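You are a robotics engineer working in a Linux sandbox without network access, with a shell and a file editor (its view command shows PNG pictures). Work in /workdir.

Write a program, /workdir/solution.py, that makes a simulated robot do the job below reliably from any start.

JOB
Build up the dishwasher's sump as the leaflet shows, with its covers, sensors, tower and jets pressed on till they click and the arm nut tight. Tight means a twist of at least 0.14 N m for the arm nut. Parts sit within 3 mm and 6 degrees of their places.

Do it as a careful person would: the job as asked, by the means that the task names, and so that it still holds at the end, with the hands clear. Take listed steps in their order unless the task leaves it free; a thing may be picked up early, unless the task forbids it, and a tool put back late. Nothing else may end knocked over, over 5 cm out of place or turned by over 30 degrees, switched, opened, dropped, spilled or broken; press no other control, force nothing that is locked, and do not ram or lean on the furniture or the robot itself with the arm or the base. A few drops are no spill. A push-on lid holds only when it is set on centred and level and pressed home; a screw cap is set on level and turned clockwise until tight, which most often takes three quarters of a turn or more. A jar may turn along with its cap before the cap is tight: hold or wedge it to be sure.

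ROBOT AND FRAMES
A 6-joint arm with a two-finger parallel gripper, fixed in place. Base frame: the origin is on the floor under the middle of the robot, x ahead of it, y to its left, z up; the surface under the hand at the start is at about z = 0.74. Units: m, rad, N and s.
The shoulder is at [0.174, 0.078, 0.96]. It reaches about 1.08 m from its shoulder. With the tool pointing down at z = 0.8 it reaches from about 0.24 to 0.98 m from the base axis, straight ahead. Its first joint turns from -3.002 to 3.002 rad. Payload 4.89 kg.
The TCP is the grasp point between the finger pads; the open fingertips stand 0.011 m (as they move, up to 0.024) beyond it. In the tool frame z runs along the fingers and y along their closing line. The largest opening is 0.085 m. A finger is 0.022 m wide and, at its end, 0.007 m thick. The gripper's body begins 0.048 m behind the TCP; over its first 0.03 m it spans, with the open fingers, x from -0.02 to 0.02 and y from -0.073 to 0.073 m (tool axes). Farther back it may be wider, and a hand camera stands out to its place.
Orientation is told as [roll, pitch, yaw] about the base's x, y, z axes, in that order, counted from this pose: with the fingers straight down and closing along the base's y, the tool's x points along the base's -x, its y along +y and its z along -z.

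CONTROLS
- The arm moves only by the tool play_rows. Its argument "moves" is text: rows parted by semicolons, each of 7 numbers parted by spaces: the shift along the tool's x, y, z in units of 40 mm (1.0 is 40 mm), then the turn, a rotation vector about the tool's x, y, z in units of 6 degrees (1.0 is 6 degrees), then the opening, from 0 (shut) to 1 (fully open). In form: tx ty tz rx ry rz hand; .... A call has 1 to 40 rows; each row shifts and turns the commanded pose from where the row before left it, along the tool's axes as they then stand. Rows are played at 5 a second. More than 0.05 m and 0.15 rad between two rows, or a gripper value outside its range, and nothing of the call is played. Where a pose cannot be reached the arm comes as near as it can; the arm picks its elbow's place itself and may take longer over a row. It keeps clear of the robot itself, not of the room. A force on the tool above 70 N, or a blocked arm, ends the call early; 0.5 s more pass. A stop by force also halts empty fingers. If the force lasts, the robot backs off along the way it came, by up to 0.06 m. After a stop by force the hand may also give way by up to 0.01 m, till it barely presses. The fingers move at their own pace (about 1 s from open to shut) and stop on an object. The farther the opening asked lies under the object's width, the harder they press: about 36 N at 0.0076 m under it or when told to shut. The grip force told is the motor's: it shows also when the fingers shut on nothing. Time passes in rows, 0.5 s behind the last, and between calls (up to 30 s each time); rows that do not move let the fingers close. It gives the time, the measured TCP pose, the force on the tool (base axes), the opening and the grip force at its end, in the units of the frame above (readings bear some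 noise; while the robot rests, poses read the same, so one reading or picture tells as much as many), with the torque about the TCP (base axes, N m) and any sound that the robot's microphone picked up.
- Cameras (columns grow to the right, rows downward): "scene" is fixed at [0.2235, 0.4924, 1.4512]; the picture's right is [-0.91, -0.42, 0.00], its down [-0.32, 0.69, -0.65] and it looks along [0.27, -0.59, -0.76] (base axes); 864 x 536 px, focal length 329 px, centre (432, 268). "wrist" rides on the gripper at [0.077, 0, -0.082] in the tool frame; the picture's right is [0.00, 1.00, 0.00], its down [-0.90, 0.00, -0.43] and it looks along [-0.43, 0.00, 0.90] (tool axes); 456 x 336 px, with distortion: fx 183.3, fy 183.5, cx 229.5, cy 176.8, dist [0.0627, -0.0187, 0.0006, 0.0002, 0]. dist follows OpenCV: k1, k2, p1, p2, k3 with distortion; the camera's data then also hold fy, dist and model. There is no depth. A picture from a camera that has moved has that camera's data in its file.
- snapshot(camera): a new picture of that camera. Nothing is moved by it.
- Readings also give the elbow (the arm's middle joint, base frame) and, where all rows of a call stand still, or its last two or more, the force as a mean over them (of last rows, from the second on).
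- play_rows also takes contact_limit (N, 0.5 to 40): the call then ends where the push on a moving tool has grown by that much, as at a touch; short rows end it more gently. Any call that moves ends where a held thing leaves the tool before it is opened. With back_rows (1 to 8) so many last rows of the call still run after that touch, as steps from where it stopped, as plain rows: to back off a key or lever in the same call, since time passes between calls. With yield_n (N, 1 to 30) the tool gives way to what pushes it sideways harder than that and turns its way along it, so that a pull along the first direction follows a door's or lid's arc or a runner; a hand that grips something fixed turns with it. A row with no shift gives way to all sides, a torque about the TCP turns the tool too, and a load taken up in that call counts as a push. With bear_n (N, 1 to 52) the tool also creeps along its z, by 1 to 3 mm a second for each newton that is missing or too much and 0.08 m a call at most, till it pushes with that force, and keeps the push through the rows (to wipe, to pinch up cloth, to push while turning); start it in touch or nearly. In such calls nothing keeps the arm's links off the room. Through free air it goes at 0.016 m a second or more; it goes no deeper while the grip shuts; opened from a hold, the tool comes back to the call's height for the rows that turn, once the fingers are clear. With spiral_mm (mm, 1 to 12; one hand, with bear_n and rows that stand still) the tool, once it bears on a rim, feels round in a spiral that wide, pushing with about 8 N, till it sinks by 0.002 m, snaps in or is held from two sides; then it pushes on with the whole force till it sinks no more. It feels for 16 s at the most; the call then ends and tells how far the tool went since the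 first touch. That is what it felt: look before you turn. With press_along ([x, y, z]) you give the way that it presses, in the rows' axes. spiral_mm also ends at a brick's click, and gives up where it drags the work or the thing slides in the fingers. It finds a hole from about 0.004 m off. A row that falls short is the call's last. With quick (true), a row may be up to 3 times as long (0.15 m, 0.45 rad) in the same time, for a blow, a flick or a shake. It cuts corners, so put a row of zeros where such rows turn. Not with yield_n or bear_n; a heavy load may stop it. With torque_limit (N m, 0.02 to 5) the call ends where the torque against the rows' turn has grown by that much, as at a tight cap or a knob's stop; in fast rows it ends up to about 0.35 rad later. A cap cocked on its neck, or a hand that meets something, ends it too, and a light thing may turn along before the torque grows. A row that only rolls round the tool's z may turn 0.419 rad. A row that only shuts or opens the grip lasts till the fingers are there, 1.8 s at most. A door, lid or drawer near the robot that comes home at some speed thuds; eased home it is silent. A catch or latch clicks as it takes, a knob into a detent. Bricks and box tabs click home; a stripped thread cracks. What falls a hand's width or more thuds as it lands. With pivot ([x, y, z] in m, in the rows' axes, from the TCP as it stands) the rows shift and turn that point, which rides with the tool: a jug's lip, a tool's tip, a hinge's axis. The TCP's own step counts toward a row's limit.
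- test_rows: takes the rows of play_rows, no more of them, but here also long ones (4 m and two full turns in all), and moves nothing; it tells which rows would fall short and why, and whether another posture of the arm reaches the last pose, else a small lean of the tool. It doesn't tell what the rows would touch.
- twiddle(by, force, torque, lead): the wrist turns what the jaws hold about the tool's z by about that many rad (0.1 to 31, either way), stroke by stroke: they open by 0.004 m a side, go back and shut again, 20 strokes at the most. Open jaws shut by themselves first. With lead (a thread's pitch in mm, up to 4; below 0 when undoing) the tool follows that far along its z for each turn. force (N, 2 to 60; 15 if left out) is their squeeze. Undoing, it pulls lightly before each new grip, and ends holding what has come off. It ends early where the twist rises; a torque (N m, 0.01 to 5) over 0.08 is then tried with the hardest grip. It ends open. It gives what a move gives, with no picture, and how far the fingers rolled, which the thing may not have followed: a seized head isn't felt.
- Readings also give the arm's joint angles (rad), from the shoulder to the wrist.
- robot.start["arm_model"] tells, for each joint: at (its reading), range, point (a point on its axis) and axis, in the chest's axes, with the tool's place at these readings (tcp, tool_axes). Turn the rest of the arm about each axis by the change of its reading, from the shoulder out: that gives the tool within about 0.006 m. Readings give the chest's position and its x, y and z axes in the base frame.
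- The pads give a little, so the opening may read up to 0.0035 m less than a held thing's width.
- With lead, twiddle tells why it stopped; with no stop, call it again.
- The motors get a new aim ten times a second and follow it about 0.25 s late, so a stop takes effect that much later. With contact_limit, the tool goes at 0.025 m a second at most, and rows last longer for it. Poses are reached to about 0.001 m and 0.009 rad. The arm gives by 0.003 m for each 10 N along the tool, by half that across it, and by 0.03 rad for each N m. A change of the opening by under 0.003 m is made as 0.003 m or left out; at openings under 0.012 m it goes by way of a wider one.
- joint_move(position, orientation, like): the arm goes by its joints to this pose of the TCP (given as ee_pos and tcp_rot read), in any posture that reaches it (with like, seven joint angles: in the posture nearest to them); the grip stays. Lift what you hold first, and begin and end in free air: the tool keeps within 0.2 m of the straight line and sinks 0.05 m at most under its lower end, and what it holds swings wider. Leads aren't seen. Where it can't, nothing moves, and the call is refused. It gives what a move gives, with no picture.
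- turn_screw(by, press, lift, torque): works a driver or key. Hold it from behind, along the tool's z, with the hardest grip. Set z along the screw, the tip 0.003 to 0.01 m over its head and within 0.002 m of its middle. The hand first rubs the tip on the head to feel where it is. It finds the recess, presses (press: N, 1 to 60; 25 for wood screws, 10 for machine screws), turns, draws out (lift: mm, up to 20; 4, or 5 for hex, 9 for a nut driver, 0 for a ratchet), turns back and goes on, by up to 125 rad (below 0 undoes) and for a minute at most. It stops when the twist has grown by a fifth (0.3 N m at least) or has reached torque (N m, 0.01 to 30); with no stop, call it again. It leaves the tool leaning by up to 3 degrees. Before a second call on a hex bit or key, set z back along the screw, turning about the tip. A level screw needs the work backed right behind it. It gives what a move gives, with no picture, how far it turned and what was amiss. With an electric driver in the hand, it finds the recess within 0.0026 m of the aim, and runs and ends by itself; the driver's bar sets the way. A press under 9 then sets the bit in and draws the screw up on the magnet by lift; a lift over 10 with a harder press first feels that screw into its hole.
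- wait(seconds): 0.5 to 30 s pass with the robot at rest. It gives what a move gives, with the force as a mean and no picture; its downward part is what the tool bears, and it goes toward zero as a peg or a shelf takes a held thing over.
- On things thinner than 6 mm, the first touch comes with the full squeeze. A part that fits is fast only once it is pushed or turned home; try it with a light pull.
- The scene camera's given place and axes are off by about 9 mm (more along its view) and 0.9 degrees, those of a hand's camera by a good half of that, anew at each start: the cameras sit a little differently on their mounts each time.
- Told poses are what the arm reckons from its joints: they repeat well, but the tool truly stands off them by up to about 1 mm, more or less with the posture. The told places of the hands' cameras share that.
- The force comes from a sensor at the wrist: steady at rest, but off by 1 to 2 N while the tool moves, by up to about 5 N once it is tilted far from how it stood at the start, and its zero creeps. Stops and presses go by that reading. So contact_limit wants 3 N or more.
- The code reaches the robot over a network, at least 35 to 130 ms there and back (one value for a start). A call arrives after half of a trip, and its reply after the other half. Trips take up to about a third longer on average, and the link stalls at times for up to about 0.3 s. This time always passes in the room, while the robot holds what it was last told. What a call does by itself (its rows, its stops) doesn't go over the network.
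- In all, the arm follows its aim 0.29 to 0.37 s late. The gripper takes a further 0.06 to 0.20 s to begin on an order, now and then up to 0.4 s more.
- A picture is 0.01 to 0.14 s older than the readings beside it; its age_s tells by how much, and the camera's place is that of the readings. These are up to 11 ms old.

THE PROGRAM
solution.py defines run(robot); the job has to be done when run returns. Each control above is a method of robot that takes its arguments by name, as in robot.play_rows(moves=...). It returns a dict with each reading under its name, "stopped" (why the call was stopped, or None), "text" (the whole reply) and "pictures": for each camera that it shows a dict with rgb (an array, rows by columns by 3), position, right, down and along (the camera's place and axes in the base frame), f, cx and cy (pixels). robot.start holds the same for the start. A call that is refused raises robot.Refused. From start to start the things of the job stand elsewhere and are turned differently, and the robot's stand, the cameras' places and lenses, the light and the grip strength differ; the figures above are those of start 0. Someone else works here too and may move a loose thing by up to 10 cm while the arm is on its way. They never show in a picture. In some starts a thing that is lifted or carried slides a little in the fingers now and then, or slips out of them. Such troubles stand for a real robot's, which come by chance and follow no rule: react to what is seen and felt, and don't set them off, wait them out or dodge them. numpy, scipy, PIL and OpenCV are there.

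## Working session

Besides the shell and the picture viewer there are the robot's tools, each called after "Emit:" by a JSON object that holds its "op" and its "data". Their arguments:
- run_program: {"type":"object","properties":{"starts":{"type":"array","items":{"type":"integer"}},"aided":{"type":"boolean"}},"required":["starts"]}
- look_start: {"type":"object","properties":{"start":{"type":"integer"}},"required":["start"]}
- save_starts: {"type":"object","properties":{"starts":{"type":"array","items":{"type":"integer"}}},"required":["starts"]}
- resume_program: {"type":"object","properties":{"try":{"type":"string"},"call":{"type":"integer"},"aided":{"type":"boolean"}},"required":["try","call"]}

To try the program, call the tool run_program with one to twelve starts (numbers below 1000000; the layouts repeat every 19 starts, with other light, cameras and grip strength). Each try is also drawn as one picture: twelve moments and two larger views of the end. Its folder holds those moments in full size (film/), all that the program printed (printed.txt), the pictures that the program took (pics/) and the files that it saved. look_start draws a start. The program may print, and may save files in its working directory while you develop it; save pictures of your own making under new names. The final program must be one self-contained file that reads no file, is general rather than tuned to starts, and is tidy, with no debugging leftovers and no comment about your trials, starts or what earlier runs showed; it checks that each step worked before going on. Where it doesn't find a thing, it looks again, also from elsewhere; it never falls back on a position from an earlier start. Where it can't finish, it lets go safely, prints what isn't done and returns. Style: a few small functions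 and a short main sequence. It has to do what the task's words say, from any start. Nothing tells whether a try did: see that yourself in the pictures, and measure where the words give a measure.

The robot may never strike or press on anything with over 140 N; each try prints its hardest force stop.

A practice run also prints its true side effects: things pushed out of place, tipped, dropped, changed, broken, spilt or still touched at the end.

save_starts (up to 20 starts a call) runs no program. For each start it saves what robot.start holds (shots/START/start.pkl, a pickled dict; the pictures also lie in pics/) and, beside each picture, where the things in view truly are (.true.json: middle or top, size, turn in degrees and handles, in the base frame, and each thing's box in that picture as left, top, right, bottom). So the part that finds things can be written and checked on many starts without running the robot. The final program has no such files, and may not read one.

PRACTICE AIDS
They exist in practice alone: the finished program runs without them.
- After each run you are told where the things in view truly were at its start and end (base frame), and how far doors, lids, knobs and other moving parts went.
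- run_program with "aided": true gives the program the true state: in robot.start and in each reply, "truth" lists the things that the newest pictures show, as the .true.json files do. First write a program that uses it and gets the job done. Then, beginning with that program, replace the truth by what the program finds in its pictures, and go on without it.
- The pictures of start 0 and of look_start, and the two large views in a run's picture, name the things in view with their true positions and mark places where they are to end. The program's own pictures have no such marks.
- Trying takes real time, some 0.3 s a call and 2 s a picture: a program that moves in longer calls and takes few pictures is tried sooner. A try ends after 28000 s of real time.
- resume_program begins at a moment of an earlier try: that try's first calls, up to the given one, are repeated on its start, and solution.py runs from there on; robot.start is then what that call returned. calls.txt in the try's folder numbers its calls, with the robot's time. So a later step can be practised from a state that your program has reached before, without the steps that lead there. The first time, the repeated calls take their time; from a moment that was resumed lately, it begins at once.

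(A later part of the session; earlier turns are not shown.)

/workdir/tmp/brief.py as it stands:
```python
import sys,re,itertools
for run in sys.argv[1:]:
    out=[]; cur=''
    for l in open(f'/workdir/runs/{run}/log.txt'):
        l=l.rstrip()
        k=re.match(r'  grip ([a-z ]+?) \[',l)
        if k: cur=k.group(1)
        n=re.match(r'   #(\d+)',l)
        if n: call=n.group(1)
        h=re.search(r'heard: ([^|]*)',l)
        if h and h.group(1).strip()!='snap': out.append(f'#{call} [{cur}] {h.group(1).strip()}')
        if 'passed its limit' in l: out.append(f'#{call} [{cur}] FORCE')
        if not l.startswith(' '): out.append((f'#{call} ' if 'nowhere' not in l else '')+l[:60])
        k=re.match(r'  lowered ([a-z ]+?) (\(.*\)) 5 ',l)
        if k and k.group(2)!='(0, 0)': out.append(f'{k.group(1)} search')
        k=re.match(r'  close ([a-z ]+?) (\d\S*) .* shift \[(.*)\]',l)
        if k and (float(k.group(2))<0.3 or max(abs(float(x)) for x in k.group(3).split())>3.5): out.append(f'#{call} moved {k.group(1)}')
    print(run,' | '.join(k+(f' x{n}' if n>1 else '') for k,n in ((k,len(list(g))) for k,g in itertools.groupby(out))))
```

Emit:
{"op": "run_program", "data": {"starts": [71,72,73,74,75,76,77,78,79,80,59,57], "aided": true}}

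```text
start 71: the program ran to its end; ended at 314 s after 179 calls; force stops 0; side effects: none; picture: runs/026_start71/film.png
truly, at the start (base frame, m): dishwasher sump middle [0.64, 0.229, 0.767], turned -99.0 degrees; check valve middle [0.62, -0.057, 0.757], turned 85.0 degrees; drain rotor middle [0.73, 0.022, 0.758], turned -90.0 degrees; flood float middle [0.661, 0.035, 0.754], turned 42.0 degrees; diverter gear middle [0.818, -0.167, 0.748], turned -90.0 degrees; diverter disc middle [0.818, -0.095, 0.751], turned -90.0 degrees; fine filter middle [0.703, 0.536, 0.768], turned 128.0 degrees; flat screen middle [0.805, 0.49, 0.758], turned -90.0 degrees; coarse filter middle [0.685, 0.448, 0.766], turned -90.0 degrees; arm bearing middle [0.576, 0.542, 0.747], turned -29.0 degrees; short spray arm middle [0.71, 0.618, 0.755], turned 0.0 degrees; valve cap middle [0.711, -0.13, 0.754], turned 135.0 degrees; drain cover middle [0.698, -0.065, 0.754], turned 115.0 degrees; float stop middle [0.714, -0.269, 0.747], turned 106.0 degrees; soil sensor middle [0.804, -0.245, 0.753], turned -103.0 degrees; heat probe middle [0.606, -0.128, 0.751], turned -45.0 degrees
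truly, at the end (base frame, m): dishwasher sump middle [0.64, 0.229, 0.767], turned -99.0 degrees; check valve middle [0.62, -0.057, 0.757], turned 85.0 degrees; drain rotor middle [0.73, 0.022, 0.758], turned -90.0 degrees; flood float middle [0.661, 0.035, 0.754], turned 42.0 degrees; diverter gear middle [0.818, -0.167, 0.748], turned -90.0 degrees; diverter disc middle [0.818, -0.095, 0.751], turned -90.0 degrees; fine filter middle [0.703, 0.536, 0.769], turned 128.0 degrees; flat screen middle [0.805, 0.49, 0.758], turned -90.0 degrees; coarse filter middle [0.685, 0.448, 0.766], turned -90.0 degrees; short spray arm middle [0.64, 0.229, 0.845], turned 78.0 degrees; valve cap middle [0.711, -0.13, 0.754], turned 135.0 degrees; drain cover middle [0.698, -0.065, 0.754], turned 115.0 degrees; float stop middle [0.714, -0.269, 0.747], turned 106.0 degrees; soil sensor middle [0.804, -0.245, 0.753], turned -103.0 degrees; heat probe middle [0.609, -0.128, 0.751], turned -8.0 degrees; spray tower middle [0.64, 0.229, 0.816], turned -88.0 degrees
sim 314 wall 1582 X end [('spray', 32, -88.0, 0)]

start 72: the program ran to its end; ended at 288 s after 164 calls; force stops 0; side effects: none; picture: runs/026_start72/film.png
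truly, at the start (base frame, m): dishwasher sump middle [0.669, 0.29, 0.767], turned -89.0 degrees; check valve middle [0.863, -0.226, 0.753], turned -82.0 degrees; drain rotor middle [0.776, 0.096, 0.758], turned 10.0 degrees; flood float middle [0.705, 0.065, 0.754], turned -90.0 degrees; diverter gear middle [0.868, -0.117, 0.748], turned -90.0 degrees; diverter disc middle [0.868, -0.045, 0.751], turned -90.0 degrees; fine filter middle [0.735, 0.585, 0.768], turned -90.0 degrees; flat screen middle [0.855, 0.54, 0.758], turned -90.0 degrees; coarse filter middle [0.735, 0.498, 0.766], turned -90.0 degrees; arm bearing middle [0.642, 0.6, 0.747], turned -90.0 degrees; short spray arm middle [0.76, 0.668, 0.755], turned 0.0 degrees; valve cap middle [0.747, -0.241, 0.75], turned -146.0 degrees; drain cover middle [0.78, 0.005, 0.754], turned -90.0 degrees; float stop middle [0.703, -0.177, 0.747], turned 131.0 degrees; soil sensor middle [0.762, -0.102, 0.757], turned 115.0 degrees; heat probe middle [0.695, -0.213, 0.747], turned 178.0 degrees
truly, at the end (base frame, m): dishwasher sump middle [0.669, 0.29, 0.767], turned -89.0 degrees; check valve middle [0.863, -0.226, 0.753], turned -82.0 degrees; drain rotor middle [0.776, 0.096, 0.758], turned 10.0 degrees; flood float middle [0.705, 0.065, 0.754], turned -90.0 degrees; diverter gear middle [0.868, -0.117, 0.748], turned -90.0 degrees; fine filter middle [0.735, 0.585, 0.769], turned -90.0 degrees; flat screen middle [0.855, 0.54, 0.758], turned -90.0 degrees; coarse filter middle [0.735, 0.498, 0.766], turned -90.0 degrees; short spray arm middle [0.669, 0.29, 0.845], turned -92.0 degrees; valve cap middle [0.747, -0.241, 0.75], turned -146.0 degrees; drain cover middle [0.78, 0.005, 0.754], turned -90.0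 degrees; float stop middle [0.703, -0.177, 0.747], turned 131.0 degrees; soil sensor middle [0.762, -0.102, 0.757], turned 115.0 degrees; heat probe middle [0.695, -0.213, 0.747], turned 178.0 degrees; spray tower middle [0.669, 0.29, 0.816], turned -93.0 degrees; arm nut middle [0.669, 0.29, 0.858], turned 8.0 degrees
sim 288 wall 1432 X end [('spray', 32, -93.0, 0), ('arm n', 111, 8.0, 0)]

start 73: the program ran to its end; ended at 304 s after 176 calls; force stops 0; side effects: none; picture: runs/026_start73/film.png
truly, at the start (base frame, m): dishwasher sump middle [0.717, 0.336, 0.767], turned -90.0 degrees; check valve middle [0.656, -0.018, 0.757], turned 68.0 degrees; drain rotor middle [0.768, 0.131, 0.758], turned -17.0 degrees; flood float middle [0.713, 0.136, 0.754], turned 81.0 degrees; diverter gear middle [0.868, -0.067, 0.748], turned -90.0 degrees; diverter disc middle [0.868, 0.005, 0.751], turned -90.0 degrees; fine filter middle [0.712, 0.629, 0.768], turned 84.0 degrees; flat screen middle [0.855, 0.59, 0.758], turned -90.0 degrees; coarse filter middle [0.735, 0.548, 0.766], turned -90.0 degrees; arm bearing middle [0.665, 0.533, 0.747], turned 64.0 degrees; short spray arm middle [0.76, 0.718, 0.755], turned 0.0 degrees; valve cap middle [0.68, -0.122, 0.75], turned 27.0 degrees; drain cover middle [0.764, 0.01, 0.754], turned 164.0 degrees; float stop middle [0.758, -0.047, 0.751], turned 1.0 degrees; soil sensor middle [0.754, -0.123, 0.753], turned -160.0 degrees; heat probe middle [0.713, -0.201, 0.747], turned -96.0 degrees
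truly, at the end (base frame, m): dishwasher sump middle [0.717, 0.336, 0.767], turned -90.0 degrees; check valve middle [0.656, -0.018, 0.757], turned 68.0 degrees; drain rotor middle [0.768, 0.131, 0.758], turned -17.0 degrees; flood float middle [0.713, 0.136, 0.754], turned 81.0 degrees; diverter gear middle [0.868, -0.067, 0.748], turned -90.0 degrees; diverter disc middle [0.868, 0.005, 0.751], turned -90.0 degrees; fine filter middle [0.712, 0.629, 0.769], turned 83.0 degrees; flat screen middle [0.855, 0.59, 0.758], turned -90.0 degrees; coarse filter middle [0.735, 0.548, 0.766], turned -90.0 degrees; short spray arm middle [0.716, 0.336, 0.845], turned 88.0 degrees; valve cap middle [0.68, -0.122, 0.75], turned 27.0 degrees; drain cover middle [0.764, 0.01, 0.754], turned 164.0 degrees; float stop middle [0.758, -0.047, 0.751], turned 1.0 degrees; soil sensor middle [0.754, -0.123, 0.753], turned -160.0 degrees; heat probe middle [0.713, -0.201, 0.747], turned -96.0 degrees; spray tower middle [0.717, 0.336, 0.816], turned -94.0 degrees
sim 304 wall 1529 X end [('spray', 32, -94.0, 0)]

start 74: the program ran to its end; ended at 303 s after 170 calls; force stops 0; side effects: none; picture: runs/026_start74/film.png
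truly, at the start (base frame, m): dishwasher sump middle [0.635, 0.285, 0.767], turned -86.0 degrees; check valve middle [0.675, -0.02, 0.757], turned 92.0 degrees; drain rotor middle [0.74, 0.062, 0.758], turned -61.0 degrees; flood float middle [0.655, 0.065, 0.754], turned -90.0 degrees; diverter gear middle [0.818, -0.117, 0.748], turned -90.0 degrees; diverter disc middle [0.818, -0.045, 0.751], turned -90.0 degrees; fine filter middle [0.701, 0.591, 0.768], turned 11.0 degrees; flat screen middle [0.805, 0.54, 0.758], turned -90.0 degrees; coarse filter middle [0.685, 0.498, 0.766], turned -90.0 degrees; arm bearing middle [0.592, 0.6, 0.747], turned -90.0 degrees; short spray arm middle [0.71, 0.668, 0.755], turned 0.0 degrees; valve cap middle [0.673, -0.245, 0.75], turned 35.0 degrees; drain cover middle [0.73, 0.005, 0.754], turned -90.0 degrees; float stop middle [0.703, -0.093, 0.751], turned 38.0 degrees; soil sensor middle [0.782, -0.207, 0.753], turned -42.0 degrees; heat probe middle [0.621, 0.007, 0.751], turned -27.0 degrees
truly, at the end (base frame, m): dishwasher sump middle [0.635, 0.285, 0.767], turned -86.0 degrees; check valve middle [0.675, -0.02, 0.757], turned 92.0 degrees; flood float middle [0.655, 0.065, 0.754], turned -90.0 degrees; diverter gear middle [0.818, -0.117, 0.748], turned -90.0 degrees; diverter disc middle [0.818, -0.045, 0.751], turned -90.0 degrees; fine filter middle [0.701, 0.591, 0.769], turned 11.0 degrees; flat screen middle [0.805, 0.54, 0.758], turned -90.0 degrees; coarse filter middle [0.685, 0.498, 0.766], turned -90.0 degrees; short spray arm middle [0.634, 0.285, 0.845], turned 90.0 degrees; valve cap middle [0.673, -0.245, 0.75], turned 35.0 degrees; drain cover middle [0.73, 0.005, 0.754], turned -90.0 degrees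; float stop middle [0.703, -0.093, 0.751], turned 38.0 degrees; soil sensor middle [0.782, -0.207, 0.753], turned -42.0 degrees; heat probe middle [0.621, 0.007, 0.751], turned 12.0 degrees; spray tower middle [0.635, 0.285, 0.816], turned -89.0 degrees; arm nut middle [0.635, 0.285, 0.858], turned -109.0 degrees
sim 303 wall 1608 X end [('spray', 32, -89.0, 0)]

start 75: the program ran to its end; ended at 302 s after 169 calls; force stops 0; side effects: none; picture: runs/026_start75/film.png
truly, at the start (base frame, m): dishwasher sump middle [0.699, 0.335, 0.767], turned -83.0 degrees; check valve middle [0.695, -0.136, 0.753], turned 87.0 degrees; drain rotor middle [0.762, 0.109, 0.758], turned 155.0 degrees; flood float middle [0.705, 0.115, 0.754], turned -90.0 degrees; diverter gear middle [0.868, -0.067, 0.748], turned -90.0 degrees; diverter disc middle [0.868, 0.005, 0.751], turned -90.0 degrees; fine filter middle [0.701, 0.647, 0.768], turned -90.0 degrees; flat screen middle [0.855, 0.59, 0.758], turned -90.0 degrees; coarse filter middle [0.748, 0.549, 0.766], turned -6.0 degrees; arm bearing middle [0.642, 0.65, 0.747], turned -90.0 degrees; short spray arm middle [0.76, 0.718, 0.755], turned 0.0 degrees; valve cap middle [0.748, -0.053, 0.754], turned -120.0 degrees; drain cover middle [0.78, 0.055, 0.754], turned -90.0 degrees; float stop middle [0.811, -0.186, 0.747], turned 25.0 degrees; soil sensor middle [0.786, -0.005, 0.757], turned 100.0 degrees; heat probe middle [0.753, -0.169, 0.747], turned -67.0 degrees
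truly, at the end (base frame, m): dishwasher sump middle [0.699, 0.335, 0.767], turned -83.0 degrees; check valve middle [0.695, -0.136, 0.753], turned 87.0 degrees; drain rotor middle [0.762, 0.109, 0.758], turned 155.0 degrees; flood float middle [0.705, 0.115, 0.754], turned -90.0 degrees; diverter gear middle [0.868, -0.067, 0.748], turned -90.0 degrees; diverter disc middle [0.868, 0.005, 0.751], turned -90.0 degrees; fine filter middle [0.701, 0.647, 0.769], turned -90.0 degrees; flat screen middle [0.855, 0.59, 0.758], turned -90.0 degrees; coarse filter middle [0.748, 0.549, 0.766], turned -6.0 degrees; short spray arm middle [0.698, 0.335, 0.845], turned 95.0 degrees; valve cap middle [0.748, -0.053, 0.754], turned -120.0 degrees; drain cover middle [0.78, 0.055, 0.754], turned -90.0 degrees; float stop middle [0.811, -0.186, 0.747], turned 25.0 degrees; soil sensor middle [0.786, -0.005, 0.757], turned 100.0 degrees; heat probe middle [0.753, -0.169, 0.747], turned -67.0 degrees; spray tower middle [0.699, 0.335, 0.816], turned -86.0 degrees
sim 302 wall 1581 X end [('spray', 32, -86.0, 0)]

start 76: the program ran to its end; ended at 300 s after 164 calls; force stops 0; side effects: none; picture: runs/026_start76/film.png
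truly, at the start (base frame, m): dishwasher sump middle [0.648, 0.182, 0.767], turned -87.0 degrees; check valve middle [0.612, -0.233, 0.757], turned 26.0 degrees; drain rotor middle [0.73, -0.028, 0.758], turned -90.0 degrees; flood float middle [0.664, -0.013, 0.754], turned 49.0 degrees; diverter gear middle [0.824, -0.283, 0.744], turned 13.0 degrees; diverter disc middle [0.818, -0.145, 0.751], turned -90.0 degrees; fine filter middle [0.671, 0.481, 0.768], turned -109.0 degrees; flat screen middle [0.805, 0.44, 0.758], turned -90.0 degrees; coarse filter middle [0.685, 0.398, 0.766], turned -90.0 degrees; arm bearing middle [0.59, 0.519, 0.747], turned 93.0 degrees; short spray arm middle [0.71, 0.568, 0.755], turned 0.0 degrees; valve cap middle [0.767, -0.32, 0.75], turned -39.0 degrees; drain cover middle [0.727, -0.111, 0.754], turned 169.0 degrees; float stop middle [0.668, -0.299, 0.747], turned 151.0 degrees; soil sensor middle [0.708, -0.231, 0.757], turned -3.0 degrees; heat probe middle [0.72, -0.19, 0.751], turned 80.0 degrees
truly, at the end (base frame, m): dishwasher sump middle [0.648, 0.182, 0.767], turned -87.0 degrees; check valve middle [0.612, -0.233, 0.757], turned 25.0 degrees; drain rotor middle [0.73, -0.028, 0.758], turned -90.0 degrees; flood float middle [0.664, -0.013, 0.754], turned 49.0 degrees; diverter gear middle [0.824, -0.283, 0.744], turned 13.0 degrees; diverter disc middle [0.818, -0.145, 0.751], turned -90.0 degrees; fine filter middle [0.671, 0.481, 0.769], turned -109.0 degrees; flat screen middle [0.805, 0.44, 0.758], turned -90.0 degrees; coarse filter middle [0.685, 0.398, 0.766], turned -90.0 degrees; short spray arm middle [0.648, 0.182, 0.845], turned -90.0 degrees; valve cap middle [0.767, -0.32, 0.75], turned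 -39.0 degrees; drain cover middle [0.727, -0.111, 0.754], turned 169.0 degrees; float stop middle [0.668, -0.299, 0.747], turned 151.0 degrees; soil sensor middle [0.708, -0.231, 0.757], turned -3.0 degrees; heat probe middle [0.721, -0.188, 0.751], turned 53.0 degrees; spray tower middle [0.648, 0.182, 0.816], turned -91.0 degrees
sim 300 wall 1645 X end [('spray', 32, -91.0, 0)]

start 77: the program ran to its end; ended at 293 s after 170 calls; force stops 0; side effects: none; picture: runs/026_start77/film.png
truly, at the start (base frame, m): dishwasher sump middle [0.742, 0.284, 0.767], turned -85.0 degrees; check valve middle [0.78, -0.035, 0.757], turned -139.0 degrees; drain rotor middle [0.816, 0.085, 0.758], turned 19.0 degrees; flood float middle [0.755, 0.065, 0.754], turned -90.0 degrees; diverter gear middle [0.918, -0.117, 0.748], turned -90.0 degrees; diverter disc middle [0.918, -0.045, 0.751], turned -90.0 degrees; fine filter middle [0.785, 0.585, 0.768], turned -90.0 degrees; flat screen middle [0.905, 0.54, 0.758], turned -90.0 degrees; coarse filter middle [0.785, 0.498, 0.766], turned -90.0 degrees; arm bearing middle [0.718, 0.597, 0.747], turned 76.0 degrees; short spray arm middle [0.81, 0.668, 0.755], turned 0.0 degrees; valve cap middle [0.91, -0.205, 0.75], turned 49.0 degrees; drain cover middle [0.83, 0.005, 0.754], turned -90.0 degrees; float stop middle [0.854, -0.205, 0.747], turned -148.0 degrees; soil sensor middle [0.726, -0.054, 0.757], turned -134.0 degrees; heat probe middle [0.793, -0.072, 0.751], turned -91.0 degrees
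truly, at the end (base frame, m): dishwasher sump middle [0.742, 0.284, 0.767], turned -85.0 degrees; check valve middle [0.78, -0.035, 0.757], turned -139.0 degrees; drain rotor middle [0.816, 0.085, 0.758], turned 18.0 degrees; flood float middle [0.755, 0.065, 0.754], turned -90.0 degrees; diverter gear middle [0.918, -0.117, 0.748], turned -90.0 degrees; diverter disc middle [0.918, -0.045, 0.751], turned -90.0 degrees; fine filter middle [0.785, 0.584, 0.769], turned -90.0 degrees; flat screen middle [0.905, 0.54, 0.758], turned -90.0 degrees; coarse filter middle [0.785, 0.498, 0.766], turned -90.0 degrees; short spray arm middle [0.743, 0.284, 0.845], turned -88.0 degrees; valve cap middle [0.91, -0.205, 0.75], turned 49.0 degrees; drain cover middle [0.83, 0.005, 0.754], turned -90.0 degrees; float stop middle [0.854, -0.205, 0.747], turned -148.0 degrees; soil sensor middle [0.726, -0.054, 0.757], turned -135.0 degrees; heat probe middle [0.795, -0.072, 0.751], turned -5.0 degrees; spray tower middle [0.742, 0.284, 0.816], turned -88.0 degrees
sim 293 wall 1482 X end [('spray', 32, -88.0, 0)]

start 78: the program ran to its end; ended at 300 s after 176 calls; force stops 0; side effects: none; picture: runs/026_start78/film.png
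truly, at the start (base frame, m): dishwasher sump middle [0.656, 0.188, 0.767], turned -95.0 degrees; check valve middle [0.613, -0.173, 0.757], turned -75.0 degrees; drain rotor middle [0.73, -0.028, 0.758], turned -90.0 degrees; flood float middle [0.655, -0.035, 0.754], turned -90.0 degrees; diverter gear middle [0.818, -0.217, 0.748], turned -90.0 degrees; diverter disc middle [0.818, -0.145, 0.751], turned -90.0 degrees; fine filter middle [0.681, 0.488, 0.768], turned -89.0 degrees; flat screen middle [0.802, 0.445, 0.758], turned -89.0 degrees; coarse filter middle [0.708, 0.391, 0.766], turned -112.0 degrees; arm bearing middle [0.604, 0.368, 0.747], turned -105.0 degrees; short spray arm middle [0.705, 0.572, 0.755], turned 1.0 degrees; valve cap middle [0.683, -0.204, 0.754], turned -106.0 degrees; drain cover middle [0.73, -0.095, 0.754], turned -90.0 degrees; float stop middle [0.732, -0.312, 0.747], turned 168.0 degrees; soil sensor middle [0.722, -0.146, 0.757], turned 89.0 degrees; heat probe middle [0.618, -0.296, 0.747], turned -110.0 degrees
truly, at the end (base frame, m): dishwasher sump middle [0.656, 0.188, 0.767], turned -95.0 degrees; check valve middle [0.613, -0.173, 0.757], turned -76.0 degrees; drain rotor middle [0.73, -0.028, 0.758], turned -90.0 degrees; flood float middle [0.655, -0.035, 0.754], turned -90.0 degrees; diverter gear middle [0.818, -0.217, 0.748], turned -90.0 degrees; diverter disc middle [0.818, -0.145, 0.751], turned -90.0 degrees; fine filter middle [0.681, 0.488, 0.769], turned -89.0 degrees; flat screen middle [0.802, 0.445, 0.758], turned -89.0 degrees; coarse filter middle [0.708, 0.391, 0.766], turned -112.0 degrees; short spray arm middle [0.656, 0.188, 0.845], turned 80.0 degrees; valve cap middle [0.683, -0.204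, 0.754], turned -106.0 degrees; drain cover middle [0.73, -0.095, 0.754], turned -90.0 degrees; float stop middle [0.732, -0.312, 0.747], turned 168.0 degrees; soil sensor middle [0.722, -0.146, 0.757], turned 89.0 degrees; heat probe middle [0.618, -0.296, 0.747], turned -110.0 degrees; spray tower middle [0.656, 0.188, 0.816], turned -100.0 degrees
sim 299 wall 1561 X end [('spray', 32, -100.0, 0)]

start 79: the program ran to its end; ended at 383 s after 209 calls; force stops 0; side effects: none; picture: runs/026_start79/film.png
truly, at the start (base frame, m): dishwasher sump middle [0.697, 0.241, 0.767], turned -86.0 degrees; check valve middle [0.685, -0.259, 0.753], turned 163.0 degrees; drain rotor middle [0.78, 0.022, 0.758], turned -90.0 degrees; flood float middle [0.704, -0.03, 0.754], turned 58.0 degrees; diverter gear middle [0.868, -0.167, 0.748], turned -90.0 degrees; diverter disc middle [0.868, -0.095, 0.751], turned -90.0 degrees; fine filter middle [0.735, 0.535, 0.768], turned -90.0 degrees; flat screen middle [0.855, 0.49, 0.758], turned -90.0 degrees; coarse filter middle [0.745, 0.463, 0.766], turned 91.0 degrees; arm bearing middle [0.658, 0.547, 0.747], turned 106.0 degrees; short spray arm middle [0.76, 0.618, 0.755], turned 0.0 degrees; valve cap middle [0.813, -0.287, 0.75], turned -33.0 degrees; drain cover middle [0.78, -0.045, 0.754], turned -90.0 degrees; float stop middle [0.726, -0.102, 0.751], turned -32.0 degrees; soil sensor middle [0.749, -0.242, 0.753], turned -18.0 degrees; heat probe middle [0.69, -0.085, 0.751], turned 169.0 degrees
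truly, at the end (base frame, m): dishwasher sump middle [0.697, 0.241, 0.767], turned -86.0 degrees; check valve middle [0.685, -0.259, 0.753], turned 163.0 degrees; drain rotor middle [0.78, 0.022, 0.758], turned -90.0 degrees; flood float middle [0.704, -0.03, 0.754], turned 58.0 degrees; diverter gear middle [0.868, -0.167, 0.748], turned -90.0 degrees; diverter disc middle [0.868, -0.095, 0.751], turned -90.0 degrees; fine filter middle [0.735, 0.535, 0.769], turned -90.0 degrees; flat screen middle [0.855, 0.49, 0.758], turned -90.0 degrees; coarse filter middle [0.745, 0.463, 0.766], turned 91.0 degrees; short spray arm middle [0.698, 0.241, 0.845], turned -86.0 degrees; valve cap middle [0.813, -0.287, 0.75], turned -33.0 degrees; drain cover middle [0.78, -0.045, 0.754], turned -90.0 degrees; float stop middle [0.726, -0.102, 0.751], turned -32.0 degrees; soil sensor middle [0.749, -0.242, 0.753], turned -18.0 degrees; heat probe middle [0.69, -0.087, 0.751], turned -89.0 degrees; spray tower middle [0.697, 0.241, 0.816], turned -90.0 degrees
sim 383 wall 1850 arm bearing: it slipped out of the fingers
X end [('spray', 32, -90.0, 0)]

start 80: the program ran to its end; ended at 329 s after 182 calls; force stops 0; side effects: none; picture: runs/026_start80/film.png
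truly, at the start (base frame, m): dishwasher sump middle [0.628, 0.384, 0.767], turned -93.0 degrees; check valve middle [0.629, 0.069, 0.757], turned -119.0 degrees; drain rotor middle [0.73, 0.172, 0.758], turned -90.0 degrees; flood float middle [0.603, 0.165, 0.754], turned 102.0 degrees; diverter gear middle [0.818, -0.017, 0.748], turned -90.0 degrees; diverter disc middle [0.818, 0.055, 0.751], turned -90.0 degrees; fine filter middle [0.685, 0.685, 0.768], turned -90.0 degrees; flat screen middle [0.805, 0.64, 0.758], turned -90.0 degrees; coarse filter middle [0.685, 0.598, 0.766], turned -90.0 degrees; arm bearing middle [0.628, 0.566, 0.747], turned 9.0 degrees; short spray arm middle [0.71, 0.768, 0.755], turned 0.0 degrees; valve cap middle [0.701, -0.103, 0.75], turned -30.0 degrees; drain cover middle [0.73, 0.105, 0.754], turned -90.0 degrees; float stop middle [0.62, -0.008, 0.751], turned -177.0 degrees; soil sensor middle [0.698, -0.002, 0.757], turned -53.0 degrees; heat probe middle [0.621, -0.081, 0.747], turned -46.0 degrees
truly, at the end (base frame, m): dishwasher sump middle [0.628, 0.384, 0.767], turned -93.0 degrees; check valve middle [0.629, 0.069, 0.757], turned -119.0 degrees; drain rotor middle [0.73, 0.172, 0.758], turned -90.0 degrees; flood float middle [0.603, 0.165, 0.754], turned 102.0 degrees; diverter gear middle [0.818, -0.017, 0.748], turned -90.0 degrees; diverter disc middle [0.818, 0.055, 0.751], turned -90.0 degrees; fine filter middle [0.685, 0.685, 0.769], turned -90.0 degrees; flat screen middle [0.805, 0.64, 0.758], turned -90.0 degrees; coarse filter middle [0.685, 0.598, 0.766], turned -90.0 degrees; short spray arm middle [0.629, 0.385, 0.845], turned 84.0 degrees; valve cap middle [0.701, -0.103, 0.75], turned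 -30.0 degrees; drain cover middle [0.73, 0.105, 0.754], turned -90.0 degrees; float stop middle [0.62, -0.008, 0.751], turned -177.0 degrees; soil sensor middle [0.698, -0.002, 0.757], turned -53.0 degrees; heat probe middle [0.621, -0.081, 0.747], turned -46.0 degrees; spray tower middle [0.628, 0.384, 0.816], turned -97.0 degrees
sim 329 wall 1689 X end [('spray', 32, -97.0, 0)]

start 59: the program ran to its end; ended at 370 s after 180 calls; force stops 0; side effects: none; picture: runs/026_start59/film.png
truly, at the start (base frame, m): dishwasher sump middle [0.656, 0.188, 0.767], turned -95.0 degrees; check valve middle [0.613, -0.173, 0.757], turned -75.0 degrees; drain rotor middle [0.73, -0.028, 0.758], turned -90.0 degrees; flood float middle [0.655, -0.035, 0.754], turned -90.0 degrees; diverter gear middle [0.818, -0.217, 0.748], turned -90.0 degrees; diverter disc middle [0.818, -0.145, 0.751], turned -90.0 degrees; fine filter middle [0.681, 0.488, 0.768], turned -89.0 degrees; flat screen middle [0.802, 0.445, 0.758], turned -89.0 degrees; coarse filter middle [0.708, 0.391, 0.766], turned -112.0 degrees; arm bearing middle [0.604, 0.368, 0.747], turned -105.0 degrees; short spray arm middle [0.705, 0.572, 0.755], turned 1.0 degrees; valve cap middle [0.683, -0.204, 0.754], turned -106.0 degrees; drain cover middle [0.73, -0.095, 0.754], turned -90.0 degrees; float stop middle [0.732, -0.312, 0.747], turned 168.0 degrees; soil sensor middle [0.722, -0.146, 0.757], turned 89.0 degrees; heat probe middle [0.618, -0.296, 0.747], turned -110.0 degrees
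truly, at the end (base frame, m): dishwasher sump middle [0.656, 0.188, 0.767], turned -95.0 degrees; check valve middle [0.613, -0.173, 0.757], turned -75.0 degrees; drain rotor middle [0.73, -0.028, 0.758], turned -90.0 degrees; flood float middle [0.655, -0.035, 0.754], turned -90.0 degrees; diverter gear middle [0.818, -0.217, 0.748], turned -90.0 degrees; diverter disc middle [0.818, -0.145, 0.751], turned -90.0 degrees; fine filter middle [0.681, 0.488, 0.769], turned -89.0 degrees; flat screen middle [0.802, 0.445, 0.758], turned -89.0 degrees; coarse filter middle [0.708, 0.391, 0.766], turned -112.0 degrees; short spray arm middle [0.655, 0.188, 0.845], turned 85.0 degrees; valve cap middle [0.683, -0.204, 0.754], turned -106.0 degrees; drain cover middle [0.73, -0.095, 0.754], turned -90.0 degrees; soil sensor middle [0.722, -0.146, 0.757], turned 89.0 degrees; heat probe middle [0.618, -0.296, 0.747], turned -110.0 degrees; spray tower middle [0.656, 0.188, 0.816], turned -95.0 degrees; arm nut middle [0.656, 0.188, 0.858], turned -73.0 degrees
sim 370 wall 1836 Traceback (most recent call last):
<run_path>.Failure: the nut does not come tight

start 57: the program ran to its end; ended at 311 s after 173 calls; force stops 0; side effects: none; picture: runs/026_start57/film.png
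truly, at the start (base frame, m): dishwasher sump middle [0.648, 0.182, 0.767], turned -87.0 degrees; check valve middle [0.612, -0.233, 0.757], turned 26.0 degrees; drain rotor middle [0.73, -0.028, 0.758], turned -90.0 degrees; flood float middle [0.664, -0.013, 0.754], turned 49.0 degrees; diverter gear middle [0.824, -0.283, 0.744], turned 13.0 degrees; diverter disc middle [0.818, -0.145, 0.751], turned -90.0 degrees; fine filter middle [0.671, 0.481, 0.768], turned -109.0 degrees; flat screen middle [0.805, 0.44, 0.758], turned -90.0 degrees; coarse filter middle [0.685, 0.398, 0.766], turned -90.0 degrees; arm bearing middle [0.59, 0.519, 0.747], turned 93.0 degrees; short spray arm middle [0.71, 0.568, 0.755], turned 0.0 degrees; valve cap middle [0.767, -0.32, 0.75], turned -39.0 degrees; drain cover middle [0.727, -0.111, 0.754], turned 169.0 degrees; float stop middle [0.668, -0.299, 0.747], turned 151.0 degrees; soil sensor middle [0.708, -0.231, 0.757], turned -3.0 degrees; heat probe middle [0.72, -0.19, 0.751], turned 80.0 degrees
truly, at the end (base frame, m): dishwasher sump middle [0.648, 0.182, 0.767], turned -87.0 degrees; check valve middle [0.612, -0.233, 0.757], turned 26.0 degrees; drain rotor middle [0.73, -0.028, 0.758], turned -90.0 degrees; flood float middle [0.664, -0.013, 0.754], turned 49.0 degrees; diverter gear middle [0.824, -0.283, 0.744], turned 13.0 degrees; diverter disc middle [0.818, -0.145, 0.751], turned -90.0 degrees; fine filter middle [0.671, 0.481, 0.769], turned -109.0 degrees; flat screen middle [0.805, 0.44, 0.758], turned -90.0 degrees; coarse filter middle [0.685, 0.398, 0.766], turned -90.0 degrees; short spray arm middle [0.647, 0.182, 0.845], turned -90.0 degrees; valve cap middle [0.767, -0.32, 0.75], turned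 -39.0 degrees; drain cover middle [0.727, -0.111, 0.754], turned 169.0 degrees; float stop middle [0.668, -0.299, 0.747], turned 151.0 degrees; soil sensor middle [0.708, -0.231, 0.757], turned -3.0 degrees; heat probe middle [0.719, -0.191, 0.751], turned -127.0 degrees; spray tower middle [0.648, 0.182, 0.816], turned -92.0 degrees
sim 311 wall 1602 X end [('spray', 32, -92.0, 0)]
```

```bash
cd /workdir; python tmp/brief.py $(ls runs | grep ^026) | sed 's/#[0-9]* X end[^|]*//g' | cut -c1-400; for d in runs/026*; do echo == $d $(grep -h "X spin" $d/log.txt | sed 's/  X spin \([0-9.]*\) .*/\1/' | tr '\n' ' '); grep -h "X before\|X test" $d/log.txt | sed "s/'//g; s/spray, 32, //; s/arm n, //"; done
```

```text
026_start57 
026_start59 #180 Traceback (most recent call last): | #180 <run_path>.Failure: the nut does not come tight
026_start71 #72 moved arm nut | 
026_start72 
026_start73 
026_start74 
026_start75 
026_start76 
026_start77 
026_start78 
026_start79 #52 [arm bearing] thud | #52 arm bearing: it slipped out of the fingers | #62 moved arm bearing | 
026_start80 
== runs/026_start57 119.6 118.1 116.6 115.1 113.9 112.4 111.5 111.6 112.0
  X before [(-87.0, 0)]
  X test 46 8 0.22 stalled 9 -0.01 -0.05 [-0.9  2.3  4.3] False [(-88.0, 0)]
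  X test 52 15 0.26 stalled 6 -0.01 -0.03 [-0.8  2.8  4.9] False [(-90.0, 0)]
  X test 52 23 0.3 stalled 5 -0.02 -0.02 [-0.9  0.5  3.1] False [(-91.0, 0)]
  X test 52 8 0.26 stalled 4 0.01 -0.02 [-2.   0.5  5.3] False [(-92.0, 0)]
== runs/026_start59 117.0 115.7 114.2 112.7 111.3 110.0 110.0 110.0 110.0 110.0 110.0 110.0 110.0 110.0 110.0 110.0 110.0 110.0
  X before [(-95.0, 0), (4, -61.0, 0)]
== runs/026_start71 118.5 117.0 115.3 114.2 112.9 111.2 110.4 110.6 110.7
  X before [(-84.0, 0)]
  X test 46 8 0.22 stalled 10 -0.01 -0.02 [-3.5  1.4  4.3] False [(-85.0, 0)]
  X test 52 15 0.26 stalled 4 -0.01 -0.03 [-0.7  1.2  4.7] False [(-86.0, 0)]
  X test 52 23 0.3 stalled 6 0.0 0.0 [0.  2.3 5.7] False [(-87.0, 0)]
  X test 52 8 0.26 stalled 2 -0.01 -0.01 [-1.1 -0.3  5.3] False [(-88.0, 0)]
== runs/026_start72 118.4 116.8 115.6 114.1 112.8 111.3 110.6 110.6 110.6
  X before [(-89.0, 0)]
  X test 46 8 0.22 stalled 8 0.0 -0.05 [-2.2  0.4  4.7] False [(-90.0, 0), (111, 11.0, 0)]
  X test 52 15 0.26 stalled 3 -0.02 -0.04 [-1.5  1.7  4.6] False [(-91.0, 0), (111, 10.0, 0)]
  X test 52 23 0.3 stalled 9 0.0 0.0 [-0.9  2.7  4.8] False [(-92.0, 0), (111, 9.0, 0)]
  X test 52 8 0.26 stalled 3 0.02 -0.01 [-1.  -0.4  4.2] False [(-93.0, 0), (111, 8.0, 0)]
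== runs/026_start73 118.8 117.2 116.0 114.7 113.0 111.5 110.8 110.7 110.8
  X before [(-90.0, 0)]
  X test 46 8 0.22 stalled 10 -0.01 -0.05 [-0.5 -0.3  3.3] False [(-91.0, 0)]
  X test 52 15 0.26 stalled 4 0.0 -0.03 [-0.7 -0.5  3.7] False [(-92.0, 0)]
  X test 52 23 0.3 stalled 5 -0.01 -0.01 [-0.6  0.6  4.9] False [(-93.0, 0)]
  X test 52 8 0.26 stalled 1 -0.02 -0.02 [-0.5 -0.1  4.5] False [(-94.0, 0)]
== runs/026_start74 118.7 117.1 115.8 114.2 112.9 111.3 110.6 110.7 110.7
  X before [(-85.0, 0)]
  X test 46 8 0.22 stalled 8 0.01 -0.01 [-2.3 -0.2  5.8] False [(-86.0, 0)]
  X test 52 15 0.26 stalled 4 0.02 -0.03 [-1.9  0.9  3.6] False [(-87.0, 0)]
  X test 52 23 0.3 stalled 4 0.0 -0.01 [-0.1  0.3  4.5] False [(-88.0, 0)]
  X test 52 8 0.26 stalled 2 0.01 -0.01 [-0.2 -0.9  4.9] False [(-89.0, 0)]
== runs/026_start75 119.3 117.5 116.2 114.5 113.1 111.7 111.1 111.1 111.2
  X before [(-82.0, 0)]
  X test 46 8 0.22 stalled 9 -0.01 -0.01 [-1.4 -0.2  4.7] False [(-83.0, 0)]
  X test 52 15 0.26 stalled 3 0.01 -0.03 [-1.4  1.5  1.2] False [(-84.0, 0)]
  X test 52 23 0.3 stalled 7 0.01 -0.06 [-1.7  1.5  1.9] False [(-86.0, 0)]
  X test 52 8 0.26 stalled 3 0.01 0.0 [-1.1 -0.8  5.1] False [(-86.0, 0)]
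== runs/026_start76 118.4 117.0 115.5 114.1 112.8 111.0 110.3 110.5 110.5
  X before [(-87.0, 0)]
  X test 46 8 0.22 stalled 7 0.0 -0.03 [-3.1  1.6  5.5] False [(-88.0, 0)]
  X test 52 15 0.26 stalled 4 0.0 -0.04 [-1.3  1.8  5.8] False [(-89.0, 0)]
  X test 52 23 0.3 stalled 6 0.0 -0.03 [-0.7  2.1  5.4] False [(-90.0, 0)]
  X test 52 8 0.26 stalled 2 -0.01 -0.02 [-1.8 -0.1  6.3] False [(-91.0, 0)]
== runs/026_start77 119.3 117.7 116.7 115.1 113.6 112.2 111.2 111.2 111.5
  X before [(-85.0, 0)]
  X test 46 8 0.22 stalled 10 0.01 -0.01 [-1.3  0.3  3.4] False [(-85.0, 0)]
  X test 52 15 0.26 stalled 5 0.01 -0.05 [-1.3  2.1  3.7] False [(-86.0, 0)]
  X test 52 23 0.3 stalled 7 -0.01 -0.04 [-1.1  0.5  2.7] False [(-87.0, 0)]
  X test 52 8 0.26 stalled 3 0.0 -0.01 [-1.2  0.6  5.1] False [(-88.0, 0)]
== runs/026_start78 118.2 116.7 115.2 113.9 112.5 111.2 110.3 110.2 110.4
  X before [(-95.0, 0)]
  X test 46 8 0.22 stalled 8 0.0 0.0 [-0.8 -0.9  3. ] False [(-96.0, 0)]
  X test 52 15 0.26 stalled 5 0.03 -0.02 [-0.7  1.9  5. ] False [(-97.0, 0)]
  X test 52 23 0.3 stalled 4 0.0 -0.03 [-1.6  1.3  4.4] False [(-99.0, 0)]
  X test 52 8 0.26 stalled 2 0.02 -0.02 [-2.5  0.4  4.9] False [(-100.0, 0)]
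== runs/026_start79 119.0 117.7 116.2 114.6 113.3 111.9 111.0 111.2 111.0
  X before [(-86.0, 0)]
  X test 46 8 0.22 stalled 10 0.0 -0.03 [-0.1 -0.2  6. ] False [(-87.0, 0)]
  X test 52 15 0.26 stalled 4 0.01 -0.03 [-1.1  1.4  5.4] False [(-88.0, 0)]
  X test 52 23 0.3 stalled 5 0.0 -0.03 [-0.2  0.1  5.1] False [(-89.0, 0)]
  X test 52 8 0.26 stalled 2 0.01 -0.02 [-0.2 -0.1  5.7] False [(-90.0, 0)]
== runs/026_start80 119.1 117.5 116.3 114.8 113.6 111.9 111.1 111.1 111.0
  X before [(-93.0, 0)]
  X test 46 8 0.22 stalled 9 0.0 -0.05 [-2.  -1.1  5. ] False [(-94.0, 0)]
  X test 52 15 0.26 stalled 4 0.01 -0.04 [-2.1  1.6  4.1] False [(-95.0, 0)]
  X test 52 23 0.3 stalled 4 0.02 -0.02 [-0.1  0.8  2.9] False [(-96.0, 0)]
  X test 52 8 0.26 stalled 2 -0.01 -0.02 [-1.8 -1.2  4.5] False [(-97.0, 0)]
```

```bash
cd /workdir && ls && wc -l src/*.py && cat build.sh && cat ed.py
```

```text
__pycache__
base.py
build.sh
dv.py
ed.py
lib.py
log.sh
pics
runs
shots
solution.py
src
start0
tmp
   77 src/0_head.py
  119 src/1_shapes.py
   93 src/1b_parts.py
  228 src/2_vision.py
  197 src/2b_search.py
  154 src/3_arm.py
  148 src/4_plan.py
  151 src/5_cell.py
  515 src/6_steps.py
   60 src/dev.py
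 1742 total
#!/bin/sh
cd /workdir
cat src/0_head.py src/1_shapes.py src/1b_parts.py src/2_vision.py src/2b_search.py src/3_arm.py src/4_plan.py src/5_cell.py src/6_steps.py > tmp/all.py
if [ "$1" = final ]; then grep -v '# dev$' tmp/all.py > solution.py; else cat tmp/all.py $1 src/dev.py > solution.py; fi
python -m py_compile solution.py && wc -l solution.py
def sub(f,a,b,n=1):
    f='/workdir/src/'+f; s=open(f).read(); assert s.count(a)>=1,(f,a); assert n!=1 or s.count(a)==1,(f,a,s.count(a)); open(f,'w').write(s.replace(a,b))
def cut(f,a,b,new):
    f='/workdir/src/'+f; s=open(f).read(); i=s.index(a); j=s.index(b,i) if b else len(s); open(f,'w').write(s[:i]+new+s[j:])
```

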